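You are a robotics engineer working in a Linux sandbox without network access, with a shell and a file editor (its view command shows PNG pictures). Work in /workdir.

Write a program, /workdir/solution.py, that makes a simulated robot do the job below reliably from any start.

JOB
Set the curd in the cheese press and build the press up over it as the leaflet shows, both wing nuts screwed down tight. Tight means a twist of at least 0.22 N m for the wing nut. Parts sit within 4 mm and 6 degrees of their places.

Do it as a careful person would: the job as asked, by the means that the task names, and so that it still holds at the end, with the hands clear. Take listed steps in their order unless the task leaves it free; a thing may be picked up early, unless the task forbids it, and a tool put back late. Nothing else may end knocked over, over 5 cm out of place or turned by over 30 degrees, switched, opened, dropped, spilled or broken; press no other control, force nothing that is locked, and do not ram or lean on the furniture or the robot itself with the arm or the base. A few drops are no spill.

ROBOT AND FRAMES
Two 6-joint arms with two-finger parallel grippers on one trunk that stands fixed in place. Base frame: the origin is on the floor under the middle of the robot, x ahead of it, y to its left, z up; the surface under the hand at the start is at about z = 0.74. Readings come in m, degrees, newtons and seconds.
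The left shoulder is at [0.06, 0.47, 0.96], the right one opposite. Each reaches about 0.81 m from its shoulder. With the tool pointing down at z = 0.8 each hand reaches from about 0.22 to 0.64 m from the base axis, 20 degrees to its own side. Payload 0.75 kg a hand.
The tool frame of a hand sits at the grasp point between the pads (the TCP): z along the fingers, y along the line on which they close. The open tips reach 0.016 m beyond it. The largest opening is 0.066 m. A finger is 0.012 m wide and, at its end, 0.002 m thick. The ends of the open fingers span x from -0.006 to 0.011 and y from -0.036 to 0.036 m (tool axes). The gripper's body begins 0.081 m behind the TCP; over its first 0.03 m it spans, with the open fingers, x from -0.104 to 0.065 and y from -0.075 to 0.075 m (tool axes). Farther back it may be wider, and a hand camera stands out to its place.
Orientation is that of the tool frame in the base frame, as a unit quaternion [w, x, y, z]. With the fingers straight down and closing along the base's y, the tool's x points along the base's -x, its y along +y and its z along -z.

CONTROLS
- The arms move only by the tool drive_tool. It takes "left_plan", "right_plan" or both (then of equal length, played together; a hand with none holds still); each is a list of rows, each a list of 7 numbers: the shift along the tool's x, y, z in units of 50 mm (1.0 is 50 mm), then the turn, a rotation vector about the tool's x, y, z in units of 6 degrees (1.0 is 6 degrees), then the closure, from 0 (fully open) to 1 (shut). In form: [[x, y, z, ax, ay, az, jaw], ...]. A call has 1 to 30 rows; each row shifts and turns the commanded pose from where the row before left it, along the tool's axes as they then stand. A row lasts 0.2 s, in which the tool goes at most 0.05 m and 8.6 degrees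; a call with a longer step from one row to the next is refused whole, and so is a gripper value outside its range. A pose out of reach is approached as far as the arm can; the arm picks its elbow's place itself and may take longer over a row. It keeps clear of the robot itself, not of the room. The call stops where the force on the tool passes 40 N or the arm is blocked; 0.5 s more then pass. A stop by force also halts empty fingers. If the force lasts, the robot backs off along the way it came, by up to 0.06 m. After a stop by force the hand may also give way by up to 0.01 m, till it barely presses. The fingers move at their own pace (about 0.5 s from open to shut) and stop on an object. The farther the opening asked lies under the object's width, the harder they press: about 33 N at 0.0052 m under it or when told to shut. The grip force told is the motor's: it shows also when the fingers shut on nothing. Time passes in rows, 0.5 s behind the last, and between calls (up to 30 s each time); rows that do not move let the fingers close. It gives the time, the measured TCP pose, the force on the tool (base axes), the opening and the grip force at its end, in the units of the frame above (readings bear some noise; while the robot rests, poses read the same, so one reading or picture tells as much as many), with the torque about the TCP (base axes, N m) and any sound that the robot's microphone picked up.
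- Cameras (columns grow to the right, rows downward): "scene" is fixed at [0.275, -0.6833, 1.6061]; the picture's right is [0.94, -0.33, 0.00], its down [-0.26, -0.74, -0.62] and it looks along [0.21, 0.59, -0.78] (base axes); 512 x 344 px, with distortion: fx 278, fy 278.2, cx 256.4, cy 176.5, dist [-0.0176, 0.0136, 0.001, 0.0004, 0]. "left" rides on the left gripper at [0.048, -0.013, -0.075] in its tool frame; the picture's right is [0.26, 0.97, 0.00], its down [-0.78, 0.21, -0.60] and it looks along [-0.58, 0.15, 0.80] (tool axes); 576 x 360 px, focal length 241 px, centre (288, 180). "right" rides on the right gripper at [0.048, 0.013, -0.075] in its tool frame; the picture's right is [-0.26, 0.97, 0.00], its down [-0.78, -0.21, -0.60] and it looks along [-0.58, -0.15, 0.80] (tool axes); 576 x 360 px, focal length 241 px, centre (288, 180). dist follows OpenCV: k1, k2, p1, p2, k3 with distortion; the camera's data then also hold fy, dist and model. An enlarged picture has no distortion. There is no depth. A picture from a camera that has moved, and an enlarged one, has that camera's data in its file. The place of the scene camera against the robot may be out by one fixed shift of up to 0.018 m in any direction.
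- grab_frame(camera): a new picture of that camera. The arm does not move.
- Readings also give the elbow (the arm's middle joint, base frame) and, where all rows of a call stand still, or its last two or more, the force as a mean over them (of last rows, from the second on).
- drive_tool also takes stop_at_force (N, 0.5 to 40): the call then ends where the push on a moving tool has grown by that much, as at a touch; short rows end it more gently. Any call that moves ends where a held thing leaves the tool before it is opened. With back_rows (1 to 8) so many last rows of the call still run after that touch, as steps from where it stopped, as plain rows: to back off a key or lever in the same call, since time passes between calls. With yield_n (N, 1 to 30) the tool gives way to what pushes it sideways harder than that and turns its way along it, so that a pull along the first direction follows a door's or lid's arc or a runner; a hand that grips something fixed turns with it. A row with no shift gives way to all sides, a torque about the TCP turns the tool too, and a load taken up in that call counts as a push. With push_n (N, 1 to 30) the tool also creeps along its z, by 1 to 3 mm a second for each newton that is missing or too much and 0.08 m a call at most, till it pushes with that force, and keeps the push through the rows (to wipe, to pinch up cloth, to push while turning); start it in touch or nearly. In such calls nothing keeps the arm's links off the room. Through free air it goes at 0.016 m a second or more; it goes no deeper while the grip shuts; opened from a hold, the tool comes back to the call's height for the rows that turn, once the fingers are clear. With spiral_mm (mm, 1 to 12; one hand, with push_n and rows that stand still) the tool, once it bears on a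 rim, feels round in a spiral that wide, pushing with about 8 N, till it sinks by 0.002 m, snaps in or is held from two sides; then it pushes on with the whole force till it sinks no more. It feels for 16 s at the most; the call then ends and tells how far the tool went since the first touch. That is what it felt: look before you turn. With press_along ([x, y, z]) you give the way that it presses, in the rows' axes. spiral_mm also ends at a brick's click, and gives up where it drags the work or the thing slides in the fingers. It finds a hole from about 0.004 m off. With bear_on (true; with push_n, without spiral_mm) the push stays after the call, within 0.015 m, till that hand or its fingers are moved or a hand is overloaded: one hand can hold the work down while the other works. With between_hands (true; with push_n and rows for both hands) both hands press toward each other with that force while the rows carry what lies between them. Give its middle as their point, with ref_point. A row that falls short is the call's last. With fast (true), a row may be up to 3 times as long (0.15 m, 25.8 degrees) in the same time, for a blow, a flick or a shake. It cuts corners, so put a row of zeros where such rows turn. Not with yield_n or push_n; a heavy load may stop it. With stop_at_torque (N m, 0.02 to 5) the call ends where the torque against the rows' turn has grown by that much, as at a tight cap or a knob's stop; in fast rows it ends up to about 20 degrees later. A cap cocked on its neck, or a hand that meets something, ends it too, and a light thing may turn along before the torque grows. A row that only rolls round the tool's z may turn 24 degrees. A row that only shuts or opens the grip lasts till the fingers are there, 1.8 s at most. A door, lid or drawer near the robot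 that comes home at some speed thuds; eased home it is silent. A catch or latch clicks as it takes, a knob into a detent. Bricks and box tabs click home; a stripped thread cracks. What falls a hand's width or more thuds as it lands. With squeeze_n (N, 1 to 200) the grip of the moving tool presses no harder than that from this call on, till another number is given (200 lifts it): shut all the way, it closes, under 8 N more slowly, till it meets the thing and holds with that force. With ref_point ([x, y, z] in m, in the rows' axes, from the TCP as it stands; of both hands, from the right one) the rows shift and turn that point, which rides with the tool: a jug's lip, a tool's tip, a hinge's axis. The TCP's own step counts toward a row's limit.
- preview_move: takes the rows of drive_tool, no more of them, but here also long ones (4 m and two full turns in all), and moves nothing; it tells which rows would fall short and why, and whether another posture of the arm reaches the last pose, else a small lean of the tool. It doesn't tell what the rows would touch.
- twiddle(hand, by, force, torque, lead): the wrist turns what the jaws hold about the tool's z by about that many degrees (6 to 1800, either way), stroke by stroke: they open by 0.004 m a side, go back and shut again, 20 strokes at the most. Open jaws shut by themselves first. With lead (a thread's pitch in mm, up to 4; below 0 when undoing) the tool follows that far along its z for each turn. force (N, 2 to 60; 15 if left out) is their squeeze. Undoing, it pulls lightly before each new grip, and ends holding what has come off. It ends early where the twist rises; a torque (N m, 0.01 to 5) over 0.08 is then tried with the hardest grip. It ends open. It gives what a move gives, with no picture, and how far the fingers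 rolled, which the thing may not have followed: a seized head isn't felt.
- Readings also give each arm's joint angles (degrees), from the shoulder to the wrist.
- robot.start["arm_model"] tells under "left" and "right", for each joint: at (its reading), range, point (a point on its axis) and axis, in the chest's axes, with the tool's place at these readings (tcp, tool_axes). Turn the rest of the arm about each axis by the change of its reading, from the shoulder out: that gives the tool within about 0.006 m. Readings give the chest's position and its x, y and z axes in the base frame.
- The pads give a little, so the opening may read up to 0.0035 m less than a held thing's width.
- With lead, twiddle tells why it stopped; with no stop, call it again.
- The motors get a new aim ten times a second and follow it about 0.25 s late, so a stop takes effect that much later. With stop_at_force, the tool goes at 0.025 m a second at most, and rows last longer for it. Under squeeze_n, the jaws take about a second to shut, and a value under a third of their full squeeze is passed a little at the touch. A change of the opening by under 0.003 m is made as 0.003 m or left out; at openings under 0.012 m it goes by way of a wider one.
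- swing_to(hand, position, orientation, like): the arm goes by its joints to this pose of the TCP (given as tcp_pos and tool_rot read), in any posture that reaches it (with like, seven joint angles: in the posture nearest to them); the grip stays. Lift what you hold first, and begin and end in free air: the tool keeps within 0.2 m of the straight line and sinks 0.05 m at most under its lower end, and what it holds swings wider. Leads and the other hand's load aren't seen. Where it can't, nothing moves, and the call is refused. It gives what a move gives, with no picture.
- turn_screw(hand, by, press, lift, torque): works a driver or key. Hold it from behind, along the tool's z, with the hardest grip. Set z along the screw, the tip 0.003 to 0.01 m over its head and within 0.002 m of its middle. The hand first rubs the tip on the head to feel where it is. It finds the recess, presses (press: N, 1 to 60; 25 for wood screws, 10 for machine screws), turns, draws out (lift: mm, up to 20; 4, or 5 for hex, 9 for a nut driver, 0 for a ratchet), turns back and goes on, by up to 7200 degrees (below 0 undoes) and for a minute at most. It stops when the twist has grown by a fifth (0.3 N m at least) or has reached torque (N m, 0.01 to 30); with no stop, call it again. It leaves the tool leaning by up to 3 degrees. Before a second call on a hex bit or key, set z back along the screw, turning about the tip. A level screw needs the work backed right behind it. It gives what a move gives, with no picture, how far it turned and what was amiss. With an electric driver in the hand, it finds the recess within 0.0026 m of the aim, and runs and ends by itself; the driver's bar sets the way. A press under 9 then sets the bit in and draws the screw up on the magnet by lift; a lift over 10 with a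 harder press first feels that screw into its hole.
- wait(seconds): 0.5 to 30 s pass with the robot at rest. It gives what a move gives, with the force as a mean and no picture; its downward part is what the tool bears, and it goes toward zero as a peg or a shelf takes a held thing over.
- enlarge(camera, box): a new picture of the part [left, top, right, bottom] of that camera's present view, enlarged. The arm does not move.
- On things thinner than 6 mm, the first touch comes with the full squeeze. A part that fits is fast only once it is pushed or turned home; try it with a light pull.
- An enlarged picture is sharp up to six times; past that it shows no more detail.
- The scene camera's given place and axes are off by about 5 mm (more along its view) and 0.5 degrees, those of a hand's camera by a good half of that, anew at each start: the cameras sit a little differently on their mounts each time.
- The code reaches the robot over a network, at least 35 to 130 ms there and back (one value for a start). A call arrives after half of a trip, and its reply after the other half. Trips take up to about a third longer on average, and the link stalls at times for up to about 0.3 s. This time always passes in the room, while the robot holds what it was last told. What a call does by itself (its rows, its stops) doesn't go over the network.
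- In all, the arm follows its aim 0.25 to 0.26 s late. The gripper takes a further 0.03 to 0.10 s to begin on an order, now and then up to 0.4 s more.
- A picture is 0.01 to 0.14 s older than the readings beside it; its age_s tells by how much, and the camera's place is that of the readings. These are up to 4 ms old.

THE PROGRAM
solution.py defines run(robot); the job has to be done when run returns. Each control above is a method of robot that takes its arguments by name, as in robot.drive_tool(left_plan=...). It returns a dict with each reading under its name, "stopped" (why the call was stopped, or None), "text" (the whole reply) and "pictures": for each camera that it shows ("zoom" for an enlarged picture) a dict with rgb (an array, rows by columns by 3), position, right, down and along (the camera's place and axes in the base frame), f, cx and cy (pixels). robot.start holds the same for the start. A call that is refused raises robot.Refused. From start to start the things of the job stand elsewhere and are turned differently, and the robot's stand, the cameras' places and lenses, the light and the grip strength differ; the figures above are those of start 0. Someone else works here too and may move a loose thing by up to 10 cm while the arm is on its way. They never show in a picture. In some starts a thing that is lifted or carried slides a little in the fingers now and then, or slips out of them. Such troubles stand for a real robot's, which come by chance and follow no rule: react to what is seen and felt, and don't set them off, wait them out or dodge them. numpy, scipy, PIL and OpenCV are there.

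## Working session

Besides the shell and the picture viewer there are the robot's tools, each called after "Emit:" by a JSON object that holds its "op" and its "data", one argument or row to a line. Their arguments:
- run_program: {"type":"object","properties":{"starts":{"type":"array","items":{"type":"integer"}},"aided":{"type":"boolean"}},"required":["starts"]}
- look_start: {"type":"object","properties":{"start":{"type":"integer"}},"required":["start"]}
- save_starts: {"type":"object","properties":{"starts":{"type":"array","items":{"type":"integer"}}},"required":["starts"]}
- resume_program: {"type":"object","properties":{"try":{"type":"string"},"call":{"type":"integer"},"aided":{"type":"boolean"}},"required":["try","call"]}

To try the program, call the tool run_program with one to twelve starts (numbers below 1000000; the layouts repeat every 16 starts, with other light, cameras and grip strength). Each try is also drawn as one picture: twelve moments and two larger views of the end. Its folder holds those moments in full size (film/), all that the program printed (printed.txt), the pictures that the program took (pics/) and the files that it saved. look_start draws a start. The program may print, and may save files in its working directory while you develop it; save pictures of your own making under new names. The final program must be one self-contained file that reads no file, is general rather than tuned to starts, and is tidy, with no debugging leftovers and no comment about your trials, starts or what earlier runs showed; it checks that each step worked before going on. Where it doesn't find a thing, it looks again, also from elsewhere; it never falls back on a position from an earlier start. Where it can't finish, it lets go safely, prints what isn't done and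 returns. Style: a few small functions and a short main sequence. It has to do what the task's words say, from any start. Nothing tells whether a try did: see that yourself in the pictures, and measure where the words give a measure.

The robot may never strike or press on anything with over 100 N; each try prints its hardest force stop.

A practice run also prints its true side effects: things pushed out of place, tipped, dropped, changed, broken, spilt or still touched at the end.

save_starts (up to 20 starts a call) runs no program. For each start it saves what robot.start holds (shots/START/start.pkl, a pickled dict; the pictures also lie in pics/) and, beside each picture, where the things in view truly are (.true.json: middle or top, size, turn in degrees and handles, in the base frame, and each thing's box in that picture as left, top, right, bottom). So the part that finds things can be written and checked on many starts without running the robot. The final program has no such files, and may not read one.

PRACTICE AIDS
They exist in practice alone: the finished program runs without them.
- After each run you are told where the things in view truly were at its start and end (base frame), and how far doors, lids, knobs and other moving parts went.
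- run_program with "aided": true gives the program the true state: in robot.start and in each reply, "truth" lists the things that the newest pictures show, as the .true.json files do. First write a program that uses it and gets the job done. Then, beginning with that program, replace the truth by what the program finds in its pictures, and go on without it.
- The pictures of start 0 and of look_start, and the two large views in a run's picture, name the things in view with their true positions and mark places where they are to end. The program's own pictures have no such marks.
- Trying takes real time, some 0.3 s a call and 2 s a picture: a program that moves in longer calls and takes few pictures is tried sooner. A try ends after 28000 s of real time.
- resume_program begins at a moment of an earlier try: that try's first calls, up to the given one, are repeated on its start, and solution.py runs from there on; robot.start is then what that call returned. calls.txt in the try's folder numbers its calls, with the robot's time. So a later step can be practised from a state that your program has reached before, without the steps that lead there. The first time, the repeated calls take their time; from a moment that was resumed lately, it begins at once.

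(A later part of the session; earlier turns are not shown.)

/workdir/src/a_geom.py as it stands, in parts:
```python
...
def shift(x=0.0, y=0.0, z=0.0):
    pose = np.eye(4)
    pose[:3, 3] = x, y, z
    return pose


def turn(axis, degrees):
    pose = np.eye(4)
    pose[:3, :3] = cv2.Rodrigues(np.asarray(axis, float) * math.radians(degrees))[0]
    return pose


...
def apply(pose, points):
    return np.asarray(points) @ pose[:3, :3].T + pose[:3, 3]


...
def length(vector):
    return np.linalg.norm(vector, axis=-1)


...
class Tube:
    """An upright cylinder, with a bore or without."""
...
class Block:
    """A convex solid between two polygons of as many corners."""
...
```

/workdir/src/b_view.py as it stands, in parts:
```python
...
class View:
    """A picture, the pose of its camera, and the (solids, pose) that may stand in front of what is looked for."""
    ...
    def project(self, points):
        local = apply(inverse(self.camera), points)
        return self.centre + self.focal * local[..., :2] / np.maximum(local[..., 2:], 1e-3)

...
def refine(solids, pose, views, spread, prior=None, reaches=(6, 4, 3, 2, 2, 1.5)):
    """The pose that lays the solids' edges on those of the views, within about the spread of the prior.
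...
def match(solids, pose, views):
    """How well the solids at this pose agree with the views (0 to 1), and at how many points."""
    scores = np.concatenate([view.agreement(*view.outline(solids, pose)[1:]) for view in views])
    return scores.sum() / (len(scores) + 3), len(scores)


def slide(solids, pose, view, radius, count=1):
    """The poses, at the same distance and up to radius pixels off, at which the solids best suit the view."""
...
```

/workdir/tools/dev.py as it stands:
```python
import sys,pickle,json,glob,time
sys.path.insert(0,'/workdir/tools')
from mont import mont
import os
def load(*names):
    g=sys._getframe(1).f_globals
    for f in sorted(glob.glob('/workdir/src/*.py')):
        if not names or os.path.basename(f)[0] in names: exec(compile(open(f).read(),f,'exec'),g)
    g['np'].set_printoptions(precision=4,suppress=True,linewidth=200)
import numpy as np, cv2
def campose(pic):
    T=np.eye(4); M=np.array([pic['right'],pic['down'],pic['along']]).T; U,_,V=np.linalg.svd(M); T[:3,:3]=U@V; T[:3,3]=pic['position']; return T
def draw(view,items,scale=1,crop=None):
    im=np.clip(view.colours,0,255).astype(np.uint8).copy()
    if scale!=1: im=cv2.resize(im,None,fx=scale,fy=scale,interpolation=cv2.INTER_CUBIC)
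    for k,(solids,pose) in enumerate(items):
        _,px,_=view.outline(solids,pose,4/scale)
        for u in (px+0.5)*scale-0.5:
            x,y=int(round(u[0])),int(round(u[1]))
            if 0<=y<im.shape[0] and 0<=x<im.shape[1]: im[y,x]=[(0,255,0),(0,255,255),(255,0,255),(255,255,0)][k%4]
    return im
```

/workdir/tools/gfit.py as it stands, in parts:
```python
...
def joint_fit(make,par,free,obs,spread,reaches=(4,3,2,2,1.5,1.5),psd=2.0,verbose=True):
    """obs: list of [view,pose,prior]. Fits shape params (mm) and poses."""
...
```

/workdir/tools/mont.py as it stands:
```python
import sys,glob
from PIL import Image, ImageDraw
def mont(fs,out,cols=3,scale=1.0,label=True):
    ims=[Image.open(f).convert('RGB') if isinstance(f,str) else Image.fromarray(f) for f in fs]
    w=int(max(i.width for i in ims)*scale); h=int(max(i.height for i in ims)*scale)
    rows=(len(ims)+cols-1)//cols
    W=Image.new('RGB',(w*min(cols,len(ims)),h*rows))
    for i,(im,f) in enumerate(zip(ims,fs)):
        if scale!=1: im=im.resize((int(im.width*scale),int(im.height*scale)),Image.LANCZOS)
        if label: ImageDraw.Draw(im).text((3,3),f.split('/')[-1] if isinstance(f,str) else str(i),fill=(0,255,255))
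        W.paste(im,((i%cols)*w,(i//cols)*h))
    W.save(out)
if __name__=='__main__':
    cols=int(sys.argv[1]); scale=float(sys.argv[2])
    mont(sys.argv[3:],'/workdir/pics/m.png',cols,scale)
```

View /workdir/pics/m.png

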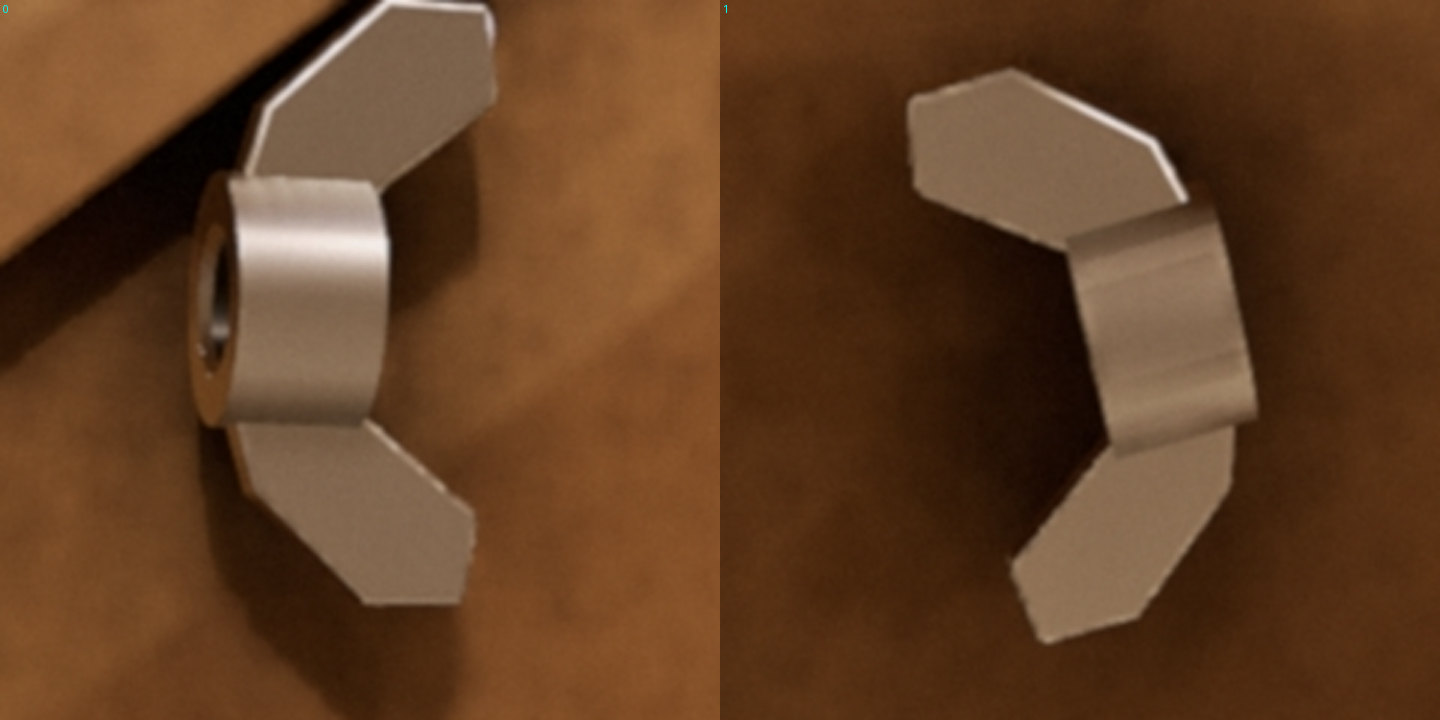

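View /workdir/pics/m1.png

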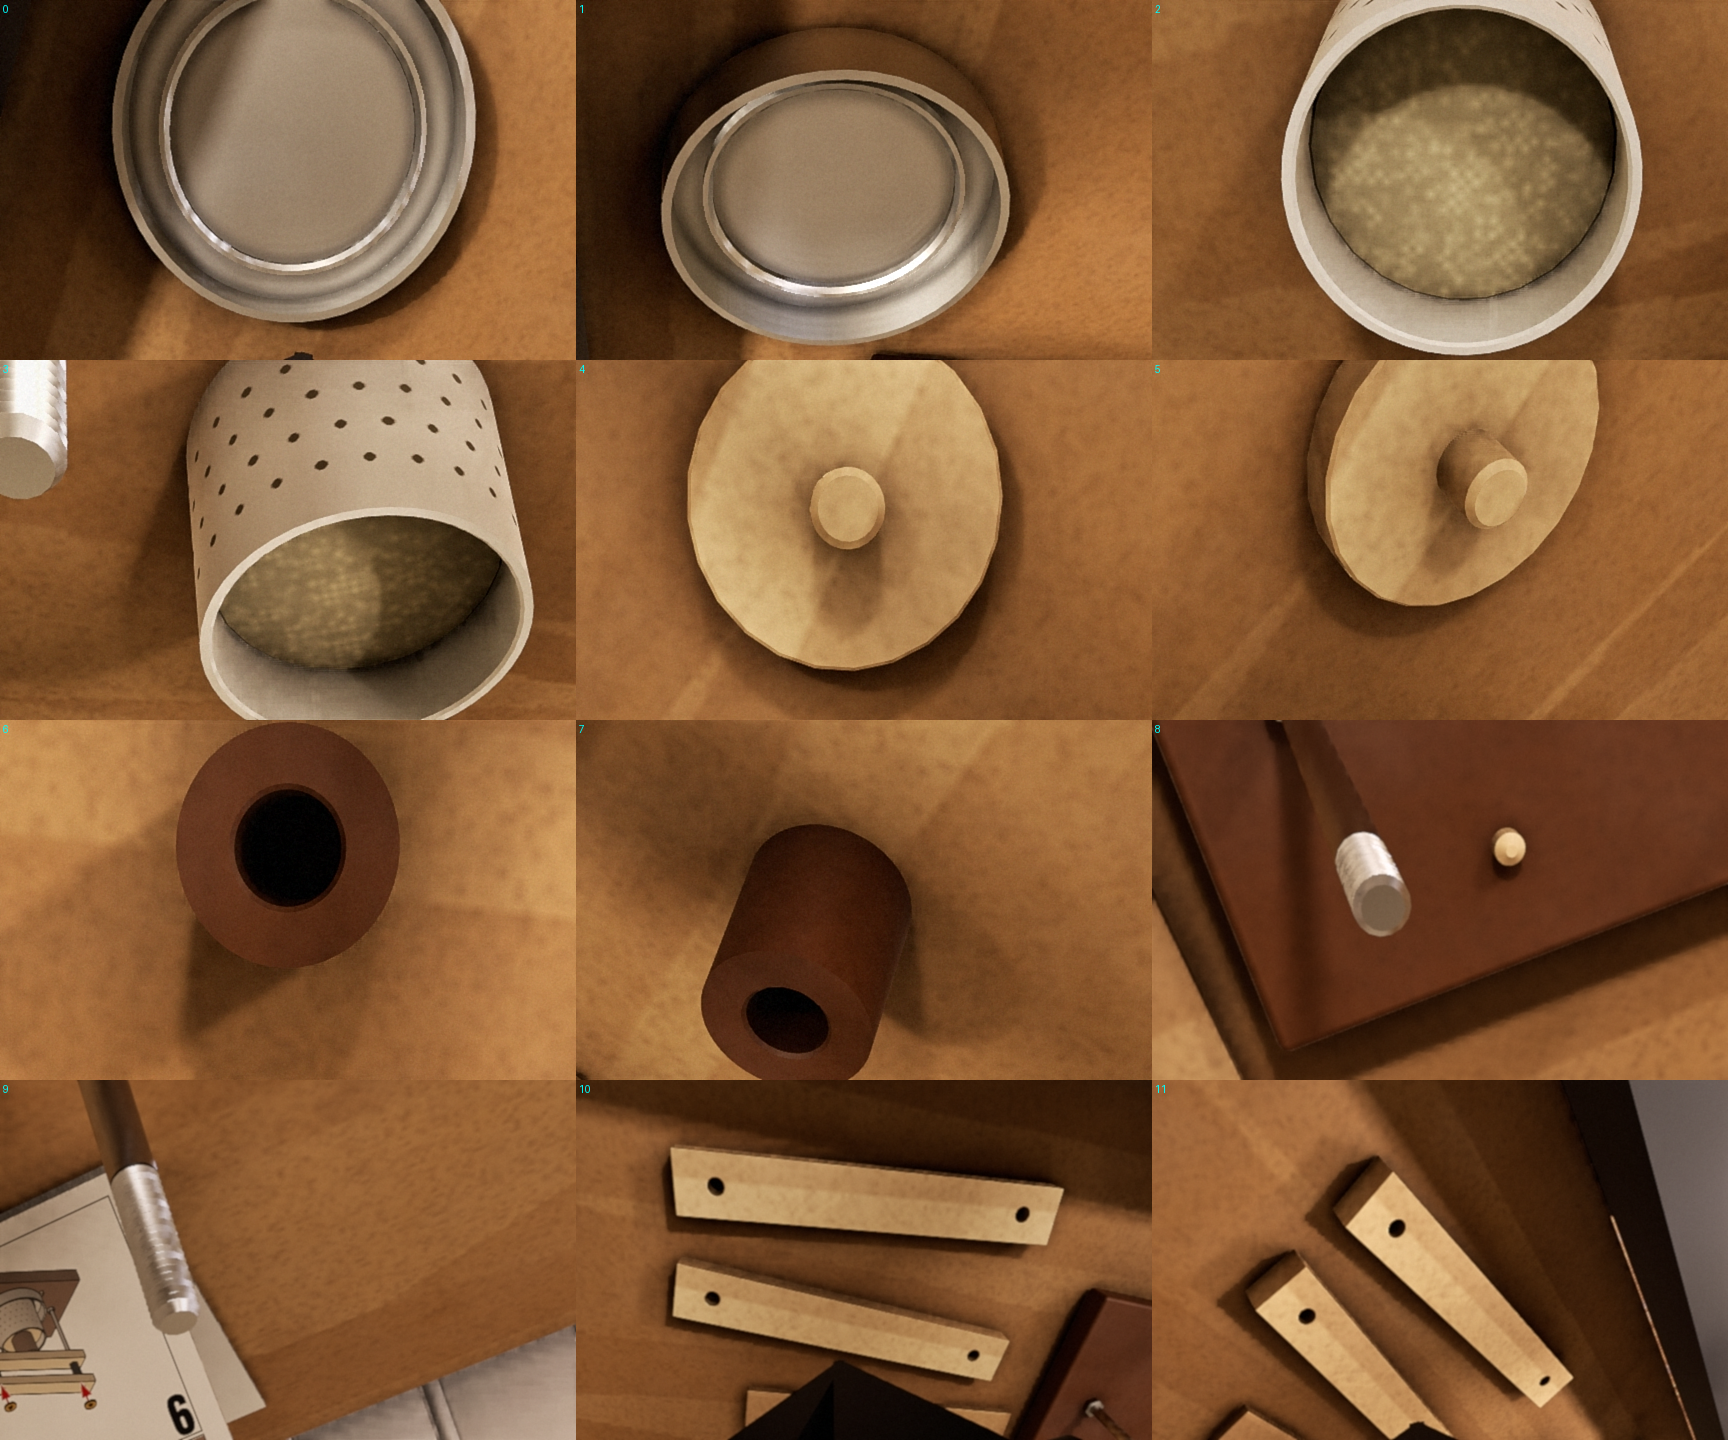

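```bash
cd /workdir; cat > tools/g8.py <<'E'
from dev import *
from gfit import joint_fit
load('a','b','c')
L=pickle.load(open('/workdir/runs/008_start3/log.pkl','rb'))
def ring(r,z,bore=0,rims=(1,),h=0.2): return Tube(r,z-h,z,bore,rims=rims)
def dish(R=70,H=24,Ri=67,r1=52,r2=49.5,h1=9,h0=4,Rb=70): return [Tube(R,0,H,Ri),Tube(r1,h0,h1,r2,rims=(1,))]
def hoop(R=49,H=75,Ri=46.5,Rj=45,hc=48): return [Tube(R,0,H,Ri),Tube(Rj,1,hc,rims=(1,))]
def foll(R=44.5,H=13,r=9.5,h=30,r2=8,T=32): return [Tube(R,0,H),Tube(r,H,h),Tube(r2,h,T,rims=(1,))]
def block(R=21,H=45,b=10): return [Tube(R,0,H,b)]
def bar(l=118,w=17,H=18,x=96,r=5): return [box((-l,l),(-w,w),(0,H)),*(Tube(r,H,H+.05,at=(s*x,0),rims=(1,)) for s in(-1,1))]
def washer(R=13,H=3,b=4.4): return [Tube(R,0,H,b)]
def spring(R=9,H=40,b=5.7): return [Tube(R,0,H,b)]
def nut(R=8.5,H=10,b=4.4,t=1.5,x1=12.8,z1=2,x2=20.5,z2=11,x3=20.3,z3=17.5,x4=14.3,z4=18.5,z0=1,z5=10.2):
    P=[(8,z0),(x1,z1),(x2,z2),(x3,z3),(x4,z4),(8,z5)]
    return [Tube(R,0,H,b),*(Block(*([(s*x,y,z) for x,z in P] for y in (-t,t))) for s in (-1,1))]
import inspect
def par(f): return {k:v.default for k,v in inspect.signature(f).parameters.items()}
jobs={'dish':(dish,(45,47),['Ri','r1','r2','h1','H']),'hoop':(hoop,(49,51),['Ri','Rj','hc','H']),'foll':(foll,(53,55),['H','r','h','r2','T']),'block':(block,(57,59),['R','b']),
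'bar':(bar,(1,3,13,15),['w','x','r','H']),'washer':(washer,(17,19,21,23),['H','b']),'spring':(spring,(5,7,9,11),['R','b']),'nut':(nut,(25,27,29,31),['H','b','t','x1','z1','x2','z2','x3','z3','x4','z4','z0','z5'])}
ims=[]
for name in sys.argv[1:]:
    f,idx,free=jobs[name]; obs=[]
    for i in idx:
        e=L[i]; t=e['thing']; v=View(e['pic'],campose(e['pic'])); S=f()
        if name=='nut':
            cands=[shift(*t['centre'])@turn(Z,t['yaw']+k)@turn(X,90)@shift(0,0,-0.010) for k in (0,180)]
        else: cands=[shift(*t['centre'][:2],t['foot_top_z'][0])@turn(Z,t['yaw'])]
        best=[]
        for T0 in cands:
          for dz in (-.015,0,.015):
            for s,T in slide(S,shift(0,0,dz)@T0,v,130,2):
                T,_=refine(S,T,[v],[.01]*3+[4]*3,reaches=(10,8,6,4,3,2))
                best.append((match(S,T,[v])[0],T))
        s,T=max(best,key=lambda a:a[0]); obs.append([v,T,T]); print(name,i,round(s,2))
    p=joint_fit(f,par(f),free,obs,np.array([.01]*3+[3]*3),reaches=(8,6,5,4,3,3,2,2,1.5,1.5))
    ims+=[draw(v,[(f(**p),T)]) for v,T,_ in obs]
mont(ims,'/workdir/pics/m.png',3,1)
E
python3 tools/g8.py dish hoop foll block bar
```

```text
dish 45 0.65
dish 47 0.69
{'Ri': '66.32+-0.05', 'r1': '51.97+-0.06', 'r2': '49.52+-0.09', 'h1': '7.00+-0.18', 'H': '21.91+-0.16'}
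hoop 49 0.8
hoop 51 0.78
{'Ri': '45.29+-0.06', 'Rj': '44.99+-0.11', 'hc': '47.07+-0.41', 'H': '74.77+-0.39'}
foll 53 0.76
foll 55 0.73
{'H': '11.24+-0.23', 'r': '10.09+-0.04', 'h': '28.40+-0.28', 'r2': '8.05+-0.06', 'T': '30.44+-0.31'}
block 57 0.8
block 59 0.71
{'R': '21.64+-0.17', 'b': '10.33+-0.09'}
bar 1 0.85
bar 3 0.67
bar 13 0.83
bar 15 0.43
{'w': '17.01+-0.13', 'x': '94.90+-0.51', 'r': '4.40+-0.31', 'H': '17.69+-0.92'}
```

View /workdir/pics/m.png

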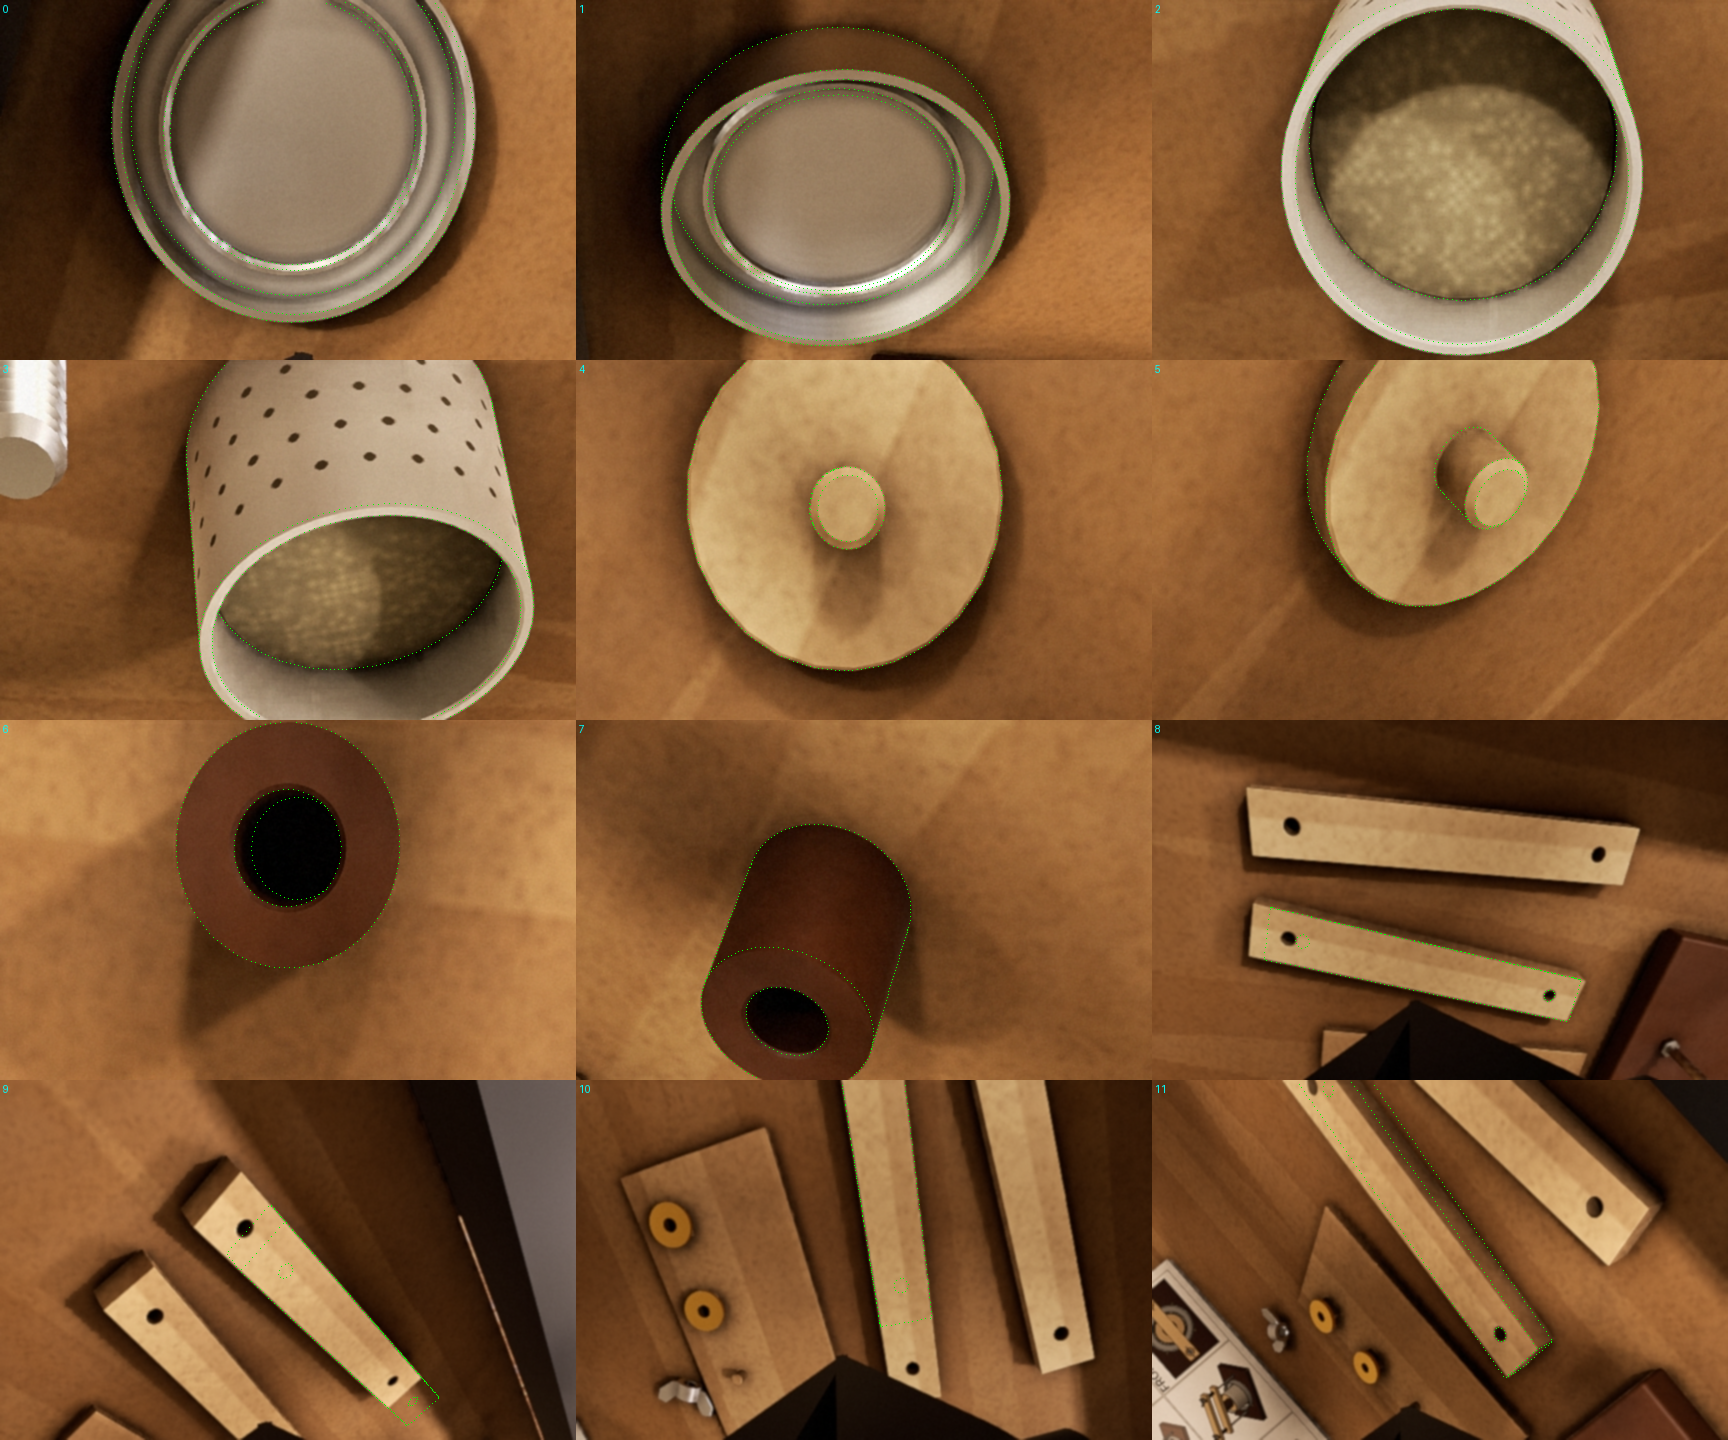

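```bash
cd /workdir; python3 tools/g8.py washer spring nut
```

```text
washer 17 0.86
washer 19 0.89
washer 21 0.85
washer 23 0.91
{'H': '3.00+-0.12', 'b': '4.27+-0.04'}
spring 5 0.62
spring 7 0.62
spring 9 0.52
spring 11 0.1
{'R': '8.94+-0.12', 'b': '5.67+-0.12'}
nut 25 0.45
nut 27 0.5
nut 29 0.48
nut 31 0.52
{'H': '10.13+-0.15', 'b': '4.19+-0.15', 't': '1.23+-0.11', 'x1': '13.06+-0.22', 'z1': '2.01+-0.17', 'x2': '20.57+-0.25', 'z2': '11.03+-0.22', 'x3': '20.23+-0.25', 'z3': '18.11+-0.28', 'x4': '13.67+-0.25', 'z4': '19.35+-0.28', 'z0': '0.25+-0.21', 'z5': '11.44+-0.21'}
```

View /workdir/pics/m.png

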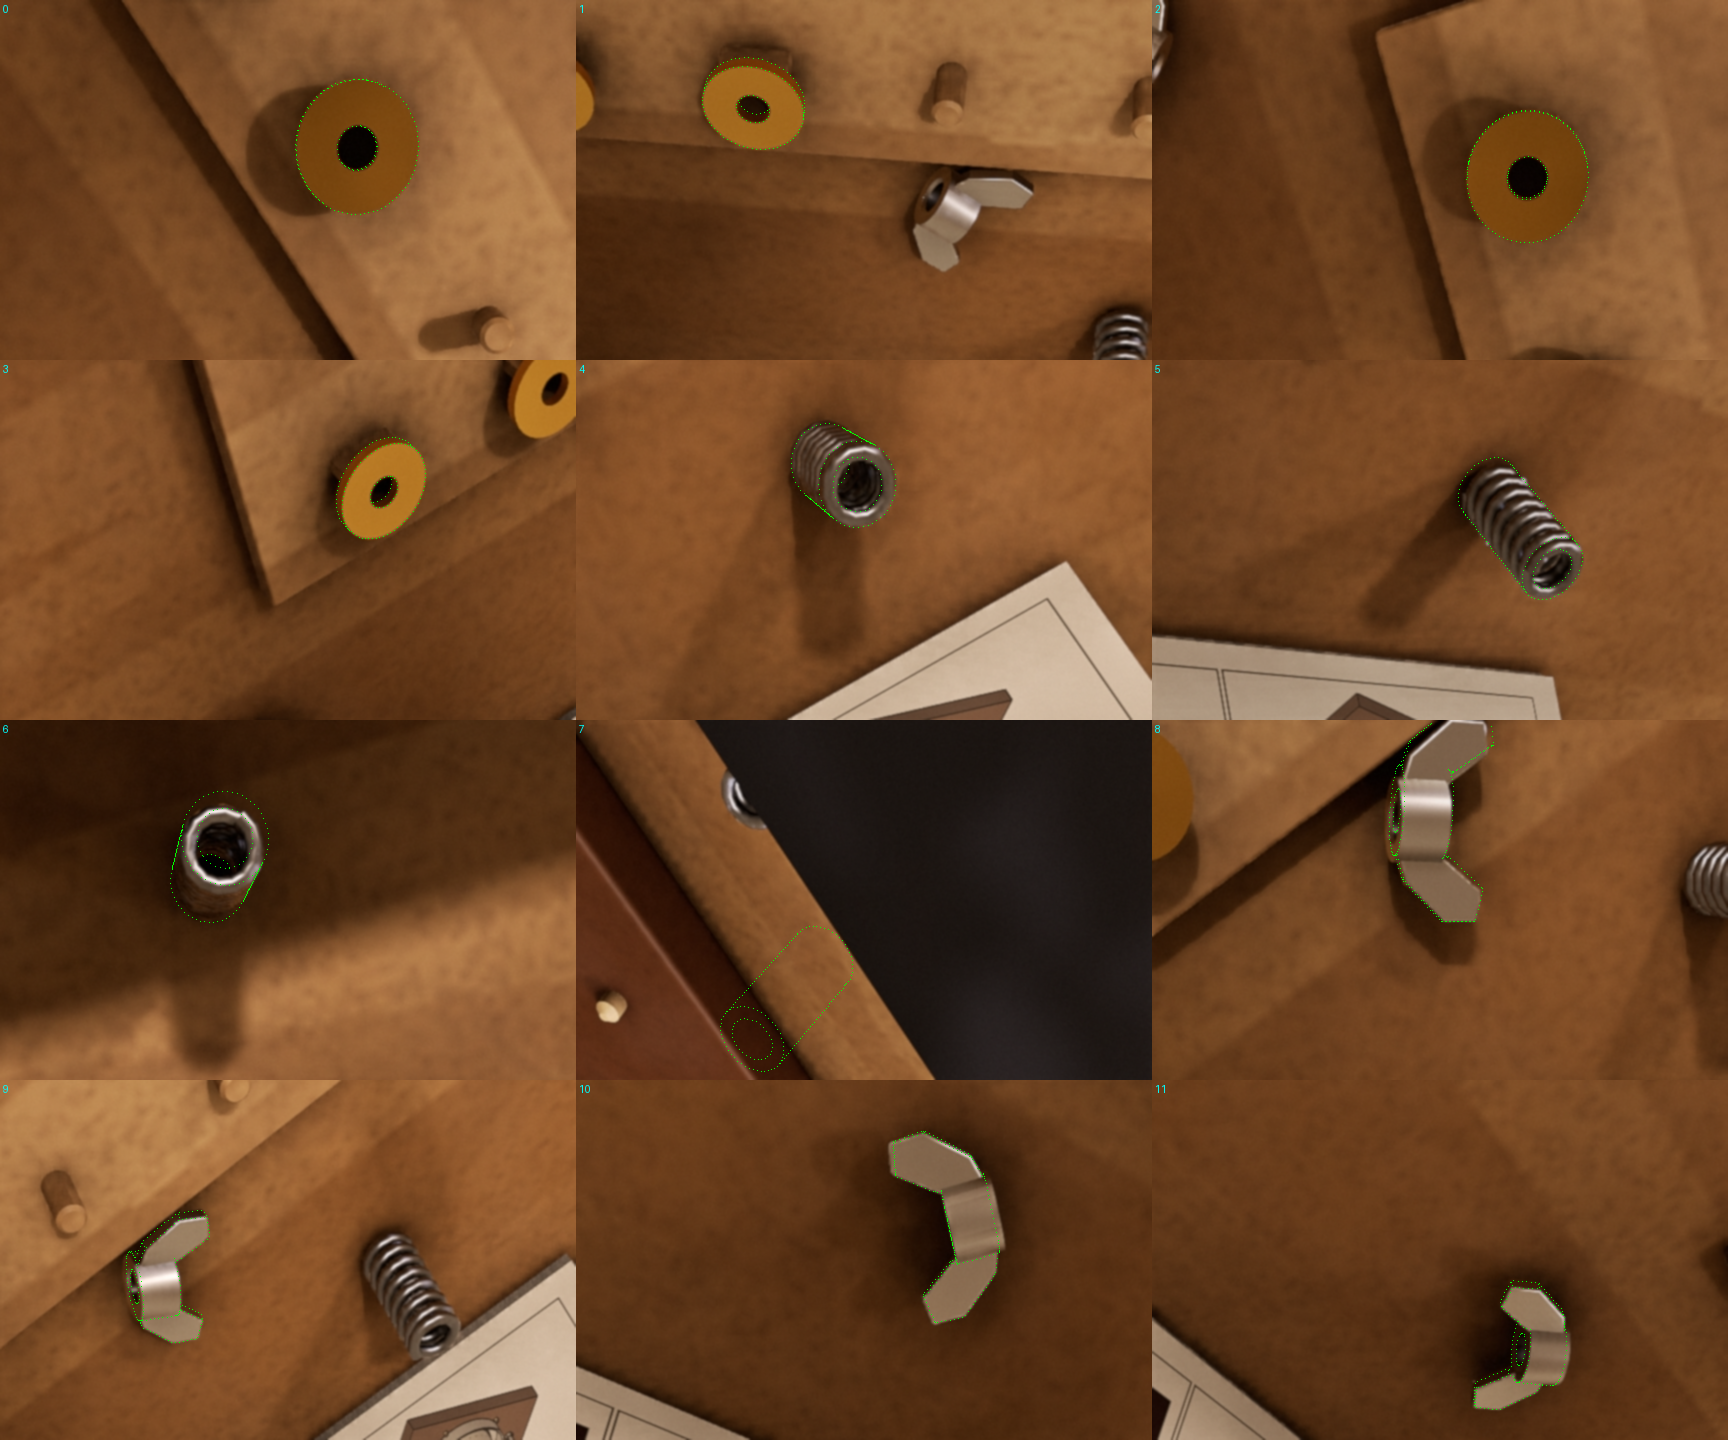

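```bash
cd /workdir; cat > tools/g9.py <<'E'
from dev import *
from gfit import joint_fit
load('a','b','c')
import inspect
L=pickle.load(open('/workdir/runs/008_start3/log.pkl','rb'))
def nut(R=8,H=10.5,b=4.4,t=1.5,x1=12.8,z1=2.5,x2=20.5,z2=11.5,x3=20.3,z3=18.,x4=14.,z4=19,z0=1.3,z5=10.7):
    P=[(7.5,z0),(x1,z1),(x2,z2),(x3,z3),(x4,z4),(7.5,z5)]
    return [Tube(R,0,H,b),*(Block(*([(s*x,y,z) for x,z in P] for y in (-t,t))) for s in (-1,1))]
def par(f): return {k:v.default for k,v in inspect.signature(f).parameters.items()}
p=par(nut); free=['R','H','b','t','x1','z1','z2','x3','z3','x4','z4','z0','z5']
for it in range(2):
  obs=[]
  for i in (25,27,29,31):
    e=L[i]; t=e['thing']; v=View(e['pic'],campose(e['pic'])); S=nut(**p); best=[]
    for k in (0,180):
      for roll in (-20,0,20):
        T0=shift(*t['centre'])@turn(Z,t['yaw']+k)@turn(X,90)@turn(Z,roll)@shift(0,0,-0.010)
        for s,T in slide(S,T0,v,130,2):
            T,_=refine(S,T,[v],[.01]*3+[10]*3,reaches=(10,8,6,4,3,2))
            best.append((match(S,T,[v])[0],T))
    s,T=max(best,key=lambda a:a[0]); obs.append([v,T,T]); print(i,round(s,2),T[2,:3].round(2))
  p=joint_fit(nut,p,free,obs,np.array([.01]*3+[10]*3),reaches=(6,5,4,3,3,2,2,1.5,1.5))
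ims=[]
for v,T,_ in obs:
    u=(v.project(apply(T,[0,0,.01]))*3).astype(int); im=np.pad(draw(v,[(nut(**p),T)],3),((400,400),(400,400),(0,0)))
    ims.append(im[u[1]+50:u[1]+750,u[0]+100:u[0]+700]); print(T[2,:3])
mont(ims,'/workdir/pics/m.png',2,1)
E
python3 tools/g9.py
```

```text
25 0.61 [0.05 0.99 0.13]
27 0.6 [ 0.03  1.   -0.05]
29 0.55 [ 0.55  0.83 -0.08]
31 0.59 [ 0.05  1.   -0.03]
{'R': '7.92+-0.11', 'H': '10.90+-0.10', 'b': '4.14+-0.20', 't': '1.27+-0.10', 'x1': '13.01+-0.16', 'z1': '2.95+-0.15', 'z2': '11.82+-0.16', 'x3': '20.32+-0.20', 'z3': '18.84+-0.20', 'x4': '14.00+-0.16', 'z4': '20.14+-0.20', 'z0': '1.17+-0.16', 'z5': '11.17+-0.16'}
25 0.69 [-0.02  1.    0.08]
27 0.62 [ 0.01  1.   -0.09]
29 0.73 [-0.1   0.99 -0.07]
31 0.71 [ 0.03  1.   -0.03]
{'R': '8.21+-0.09', 'H': '10.93+-0.09', 'b': '4.16+-0.18', 't': '1.35+-0.09', 'x1': '13.10+-0.15', 'z1': '3.11+-0.14', 'z2': '11.76+-0.15', 'x3': '20.42+-0.17', 'z3': '19.33+-0.18', 'x4': '14.08+-0.15', 'z4': '20.30+-0.17', 'z0': '1.38+-0.17', 'z5': '11.52+-0.18'}
[0.0475 0.995  0.0884]
[ 0.017   0.996  -0.0883]
[-0.1029  0.9917 -0.0764]
[ 0.0319  0.999  -0.0307]
```

View /workdir/pics/m.png

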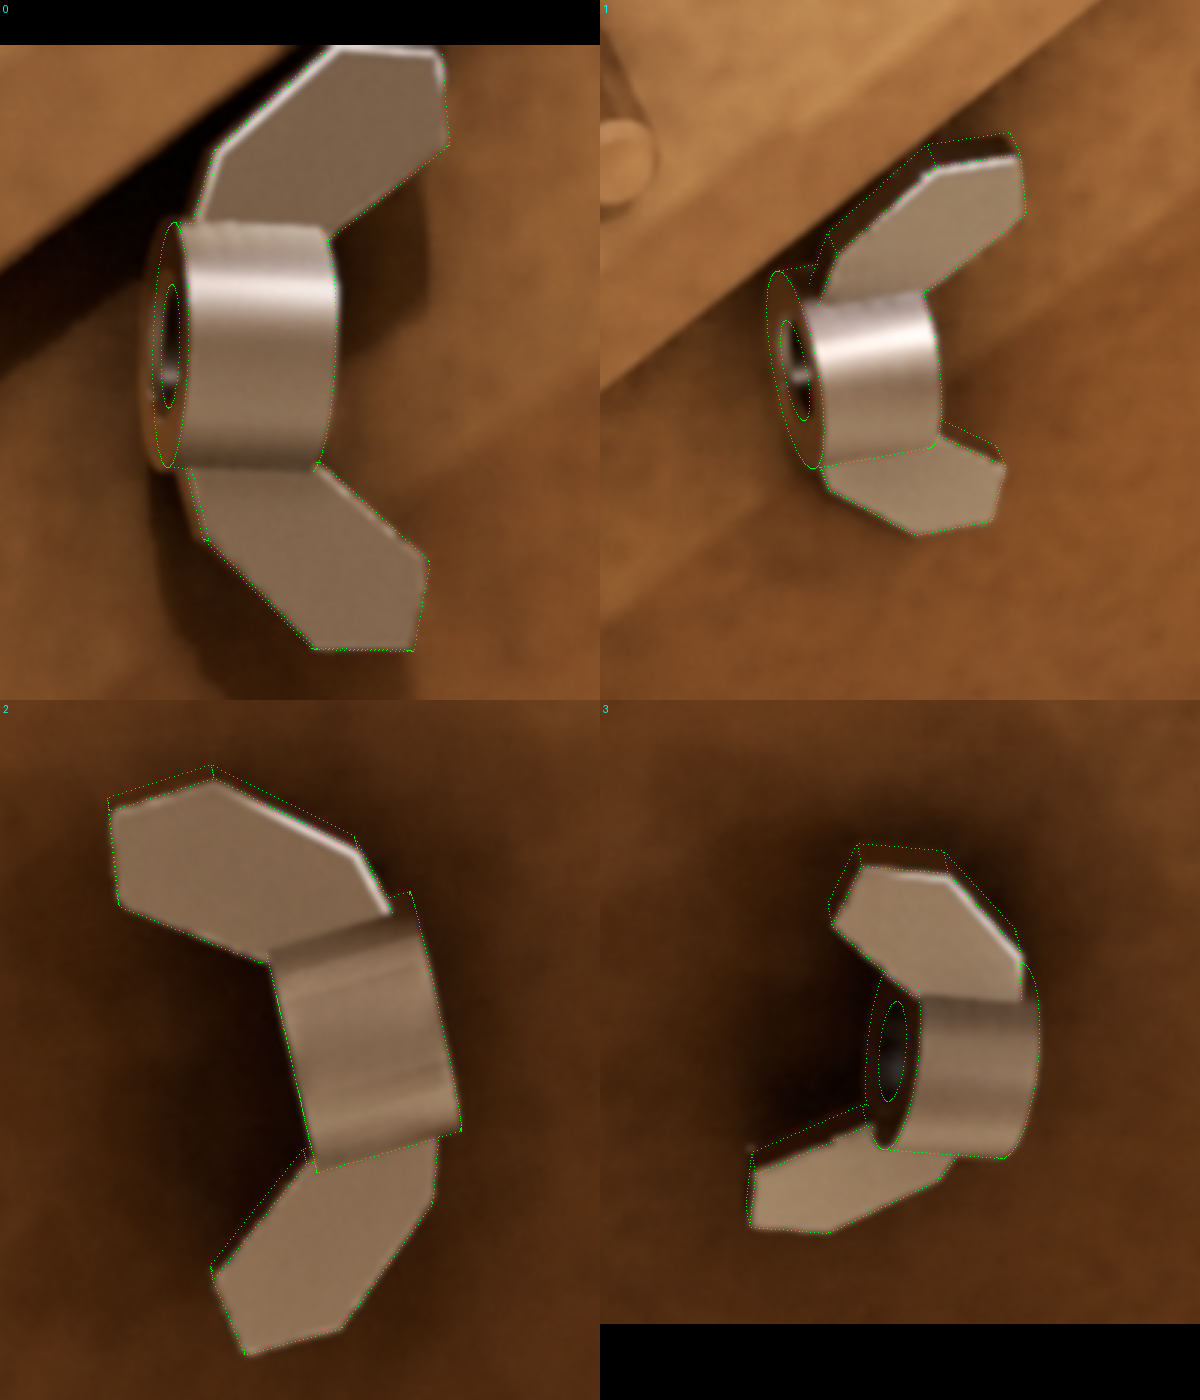

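```bash
cd /workdir
cat > tools/g10.py <<'E'
from dev import *
load('a')
S={'L':np.array([.06,.47]),'R':np.array([.06,-.47])}
for n in range(16):
    st=pickle.load(open(f'/workdir/shots/{n}/start.pkl','rb'))
    T={}
    for c in('scene','left','right'):
        for t in json.load(open(f'/workdir/shots/{n}/pics/000_{c}.true.json'))['things']: T[(t['name'],tuple(t['centre']))]=t
    T=list(T.values()); b=[t for t in T if t['name']=='press base'][0]
    c=np.array(b['centre'][:2]); u=np.array([np.cos(np.radians(b['yaw'])),np.sin(np.radians(b['yaw']))])*.096
    d=lambda p:'%d/%d'%tuple(100*length(np.array(p[:2])-S[s]) for s in 'LR')
    print(n,c,b['yaw'],b['foot_top_z'][0],st['chest position'],'C',d(c),'rods',d(c+u),d(c-u),'|',' '.join(t['name'].split()[-1][:4]+':'+d(t['centre']) for t in T if t is not b and 'board' not in t['name']))
print(st.keys()); print({k:v for k,v in st['pictures']['left'].items() if k!='rgb'}); print(st['arm_model']['right'])
E
python3 tools/g10.py; cat tools/e5.py
```

```text
0 [ 0.425 -0.034] -95.0 0.74 [0.0001, -0.0, 0.9601] C 62/56 rods 69/49 55/64 | dish:34/76 hoop:67/82 foll:54/102 bloc:49/51 bar:82/21 spri:81/57 spri:94/56 bar:87/30 wash:93/46 wash:98/46 nut:72/68 nut:61/40
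1 [ 0.392 -0.069] -86.0 0.74 [0.0, -0.0001, 0.9602] C 63/52 rods 71/45 54/59 | dish:35/68 hoop:66/75 foll:34/86 bloc:20/84 bar:76/25 spri:71/63 spri:67/64 bar:85/24 wash:91/40 wash:96/39 nut:103/36 nut:83/36 leaf:97/65
2 [ 0.456 -0.005] 98.0 0.74 [0.0002, -0.0, 0.9601] C 61/61 rods 53/67 70/55 | dish:33/76 hoop:49/83 foll:43/97 bloc:30/98 bar:77/31 spri:62/37 spri:86/56 bar:49/52 wash:90/41 wash:95/40 nut:92/50 nut:91/31 leaf:94/71
3 [0.393 0.031] -93.0 0.74 [-0.0, -0.0, 0.9601] C 55/60 rods 62/52 48/68 | dish:30/76 hoop:57/87 foll:46/100 bloc:26/95 bar:76/29 spri:80/61 spri:46/53 bar:79/35 wash:83/48 wash:88/45 nut:81/54 nut:96/52 leaf:102/69
4 [0.37  0.042] -92.0 0.74 [0.0001, -0.0, 0.96] C 52/59 rods 60/51 45/68 | dish:37/82 hoop:70/91 foll:59/104 bloc:29/93 bar:79/28 spri:89/41 spri:72/75 bar:77/39 wash:88/57 wash:93/55 nut:94/39 nut:66/62
5 [0.424 0.018] -88.0 0.74 [-0.0002, 0.0, 0.9601] C 58/60 rods 65/53 50/68 | dish:33/75 hoop:54/85 foll:45/95 bloc:25/91 bar:75/28 spri:50/50 spri:88/53 bar:82/33 wash:88/46 wash:93/44 nut:79/53 nut:100/49 leaf:96/69
6 [ 0.422 -0.016] -88.0 0.74 [0.0001, -0.0001, 0.9601] C 60/58 rods 68/51 52/65 | dish:33/75 hoop:52/83 foll:49/97 bloc:22/100 bar:56/45 spri:92/37 bar:83/30 wash:88/46 wash:93/44 nut:101/47 nut:87/53 leaf:100/70
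7 [0.465 0.05 ] -90.0 0.74 [-0.0001, 0.0001, 0.9601] C 58/65 rods 65/58 51/73 | dish:34/79 hoop:70/80 foll:38/100 bloc:24/92 bar:68/39 spri:94/44 spri:76/67 bar:81/37 wash:86/54 wash:91/52 nut:99/53 leaf:102/72
8 [0.435 0.047] -91.0 0.74 [-0.0001, -0.0001, 0.9602] C 56/63 rods 63/56 49/71 | dish:37/83 hoop:72/81 foll:62/98 bloc:31/95 bar:70/33 spri:42/63 spri:84/62 bar:79/40 wash:88/51 wash:93/49 nut:79/66 nut:85/46
9 [ 0.358 -0.091] -97.0 0.74 [0.0, -0.0002, 0.96] C 63/48 rods 71/40 55/56 | dish:43/66 hoop:58/82 foll:30/83 bloc:65/73 bar:90/17 spri:88/47 spri:106/35 bar:93/24 wash:94/38 wash:99/37 nut:101/29 nut:92/33 leaf:104/59
10 [0.364 0.   ] -111.0 0.74 [0.0001, -0.0001, 0.96] C 55/55 rods 62/46 50/65 | dish:32/75 hoop:71/80 foll:31/100 bloc:56/84 bar:80/27 spri:79/56 spri:90/54 bar:82/34 wash:88/45 wash:93/43 nut:85/54 nut:71/63 leaf:96/69
11 [ 0.356 -0.102] -23.0 0.74 [0.0, 0.0, 0.9601] C 64/47 rods 72/50 57/45 | dish:39/66 hoop:54/80 foll:28/80 bloc:41/87 bar:90/22 spri:83/54 bar:89/30 wash:98/43 wash:102/42 nut:104/52 nut:87/52 leaf:110/67
12 [0.548 0.032] 7.0 0.74 [-0.0001, -0.0001, 0.96] C 65/70 rods 72/77 59/62 | dish:30/75 hoop:50/81 foll:35/94 bloc:49/50 bar:67/48 spri:101/40 bar:86/28 wash:88/46 wash:93/44 nut:50/58 nut:95/34
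13 [ 0.382 -0.022] 92.0 0.74 [0.0001, -0.0, 0.9601] C 58/55 rods 50/63 67/47 | dish:33/76 hoop:63/90 foll:58/108 bloc:26/98 bar:84/30 spri:62/67 spri:88/40 bar:84/38 wash:91/50 wash:95/49 nut:66/72
14 [0.461 0.036] -18.0 0.74 [-0.0, 0.0, 0.9602] C 59/64 rods 67/68 50/61 | dish:27/83 hoop:51/86 foll:49/109 bloc:21/100 bar:76/28 spri:41/60 spri:52/49 bar:77/37 wash:84/48 wash:89/45 nut:79/41 nut:79/58 leaf:96/72
15 [ 0.473 -0.001] -94.0 0.74 [-0.0001, 0.0, 0.9602] C 62/62 rods 69/55 56/70 | dish:38/77 hoop:71/86 foll:60/96 bloc:47/108 bar:70/36 spri:53/52 spri:74/68 bar:85/37 wash:91/51 wash:96/50 nut:101/49 nut:88/44 leaf:99/73
dict_keys(['stopped', 'text', 'time', 'left_tcp_pos', 'left_tool_rot', 'left_force', 'left_torque', 'left_opening', 'left_grasp_force', 'left_joint angles', 'left_elbow', 'right_tcp_pos', 'right_tool_rot', 'right_force', 'right_torque', 'right_opening', 'right_grasp_force', 'right_joint angles', 'right_elbow', 'chest position', 'chest axes', 'pictures', 'arm_model'])
{'position': array([0.2969, 0.064 , 1.0693]), 'right': array([-0.2517,  0.9676,  0.0216]), 'down': array([0.7846, 0.1909, 0.5899]), 'along': array([ 0.5667,  0.1654, -0.8072]), 'f': 241.3, 'cx': 288.0, 'cy': 180.0, 'age_s': 0.017}
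{'at': [39.85, 4.84, 0.0, 94.28, 0.04, 82.03, 39.56], 'range': [[-175.0, 175.0], [-104.0, 70.0], [0.0, 0.0], [2.0, 178.0], [-175.0, 175.0], [-105.0, 126.0], [-175.0, 175.0]], 'point': [[0.06, -0.47, -0.0481], [0.06, -0.47, 0.0], [0.06, -0.47, 0.0], [0.125, -0.4158, 0.2939], [0.2766, -0.2892, 0.2622], [0.3524, -0.2259, 0.2464], [0.3507, -0.2272, 0.1416]], 'axis': [[0.0, 0.0, 1.0], [-0.6408, 0.7677, 0.0], [0.0, 0.0, 0.0], [-0.6408, 0.7677, 0.0], [0.758, 0.6327, -0.1585], [-0.6407, 0.7678, 0.0008], [-0.0159, -0.0122, -0.9998]], 'slides': [False, False, False, False, False, False, False], 'tcp': [0.3493, -0.2284, 0.0467], 'tool_axes': [[-0.9999, -0.004, 0.0151], [-0.0042, 0.9999, -0.0122], [-0.0151, -0.0122, -0.9998]]}
def run(robot):
    A={'right':Arm(robot,'right'),'left':Arm(robot,'left')}
    for s,a in A.items():
        sg=1 if s=='left' else -1
        a.go([a.p[0]-0.02,a.p[1]+0.02*sg,max(a.p[2],1.03)],DOWN); a.go([0.3,0.38*sg,1.06],DOWN)
        a.go([0.5,0.40*sg,1.2],Ry(-62)@DOWN)
        for j in (0,0.25,0.5,0.75,1):
            a.drive([[0]*6+[j]]*3); a.snap(tag='w'); a.snap([168,50,408,200],tag='z')
            print(a.op)
    dump()
```

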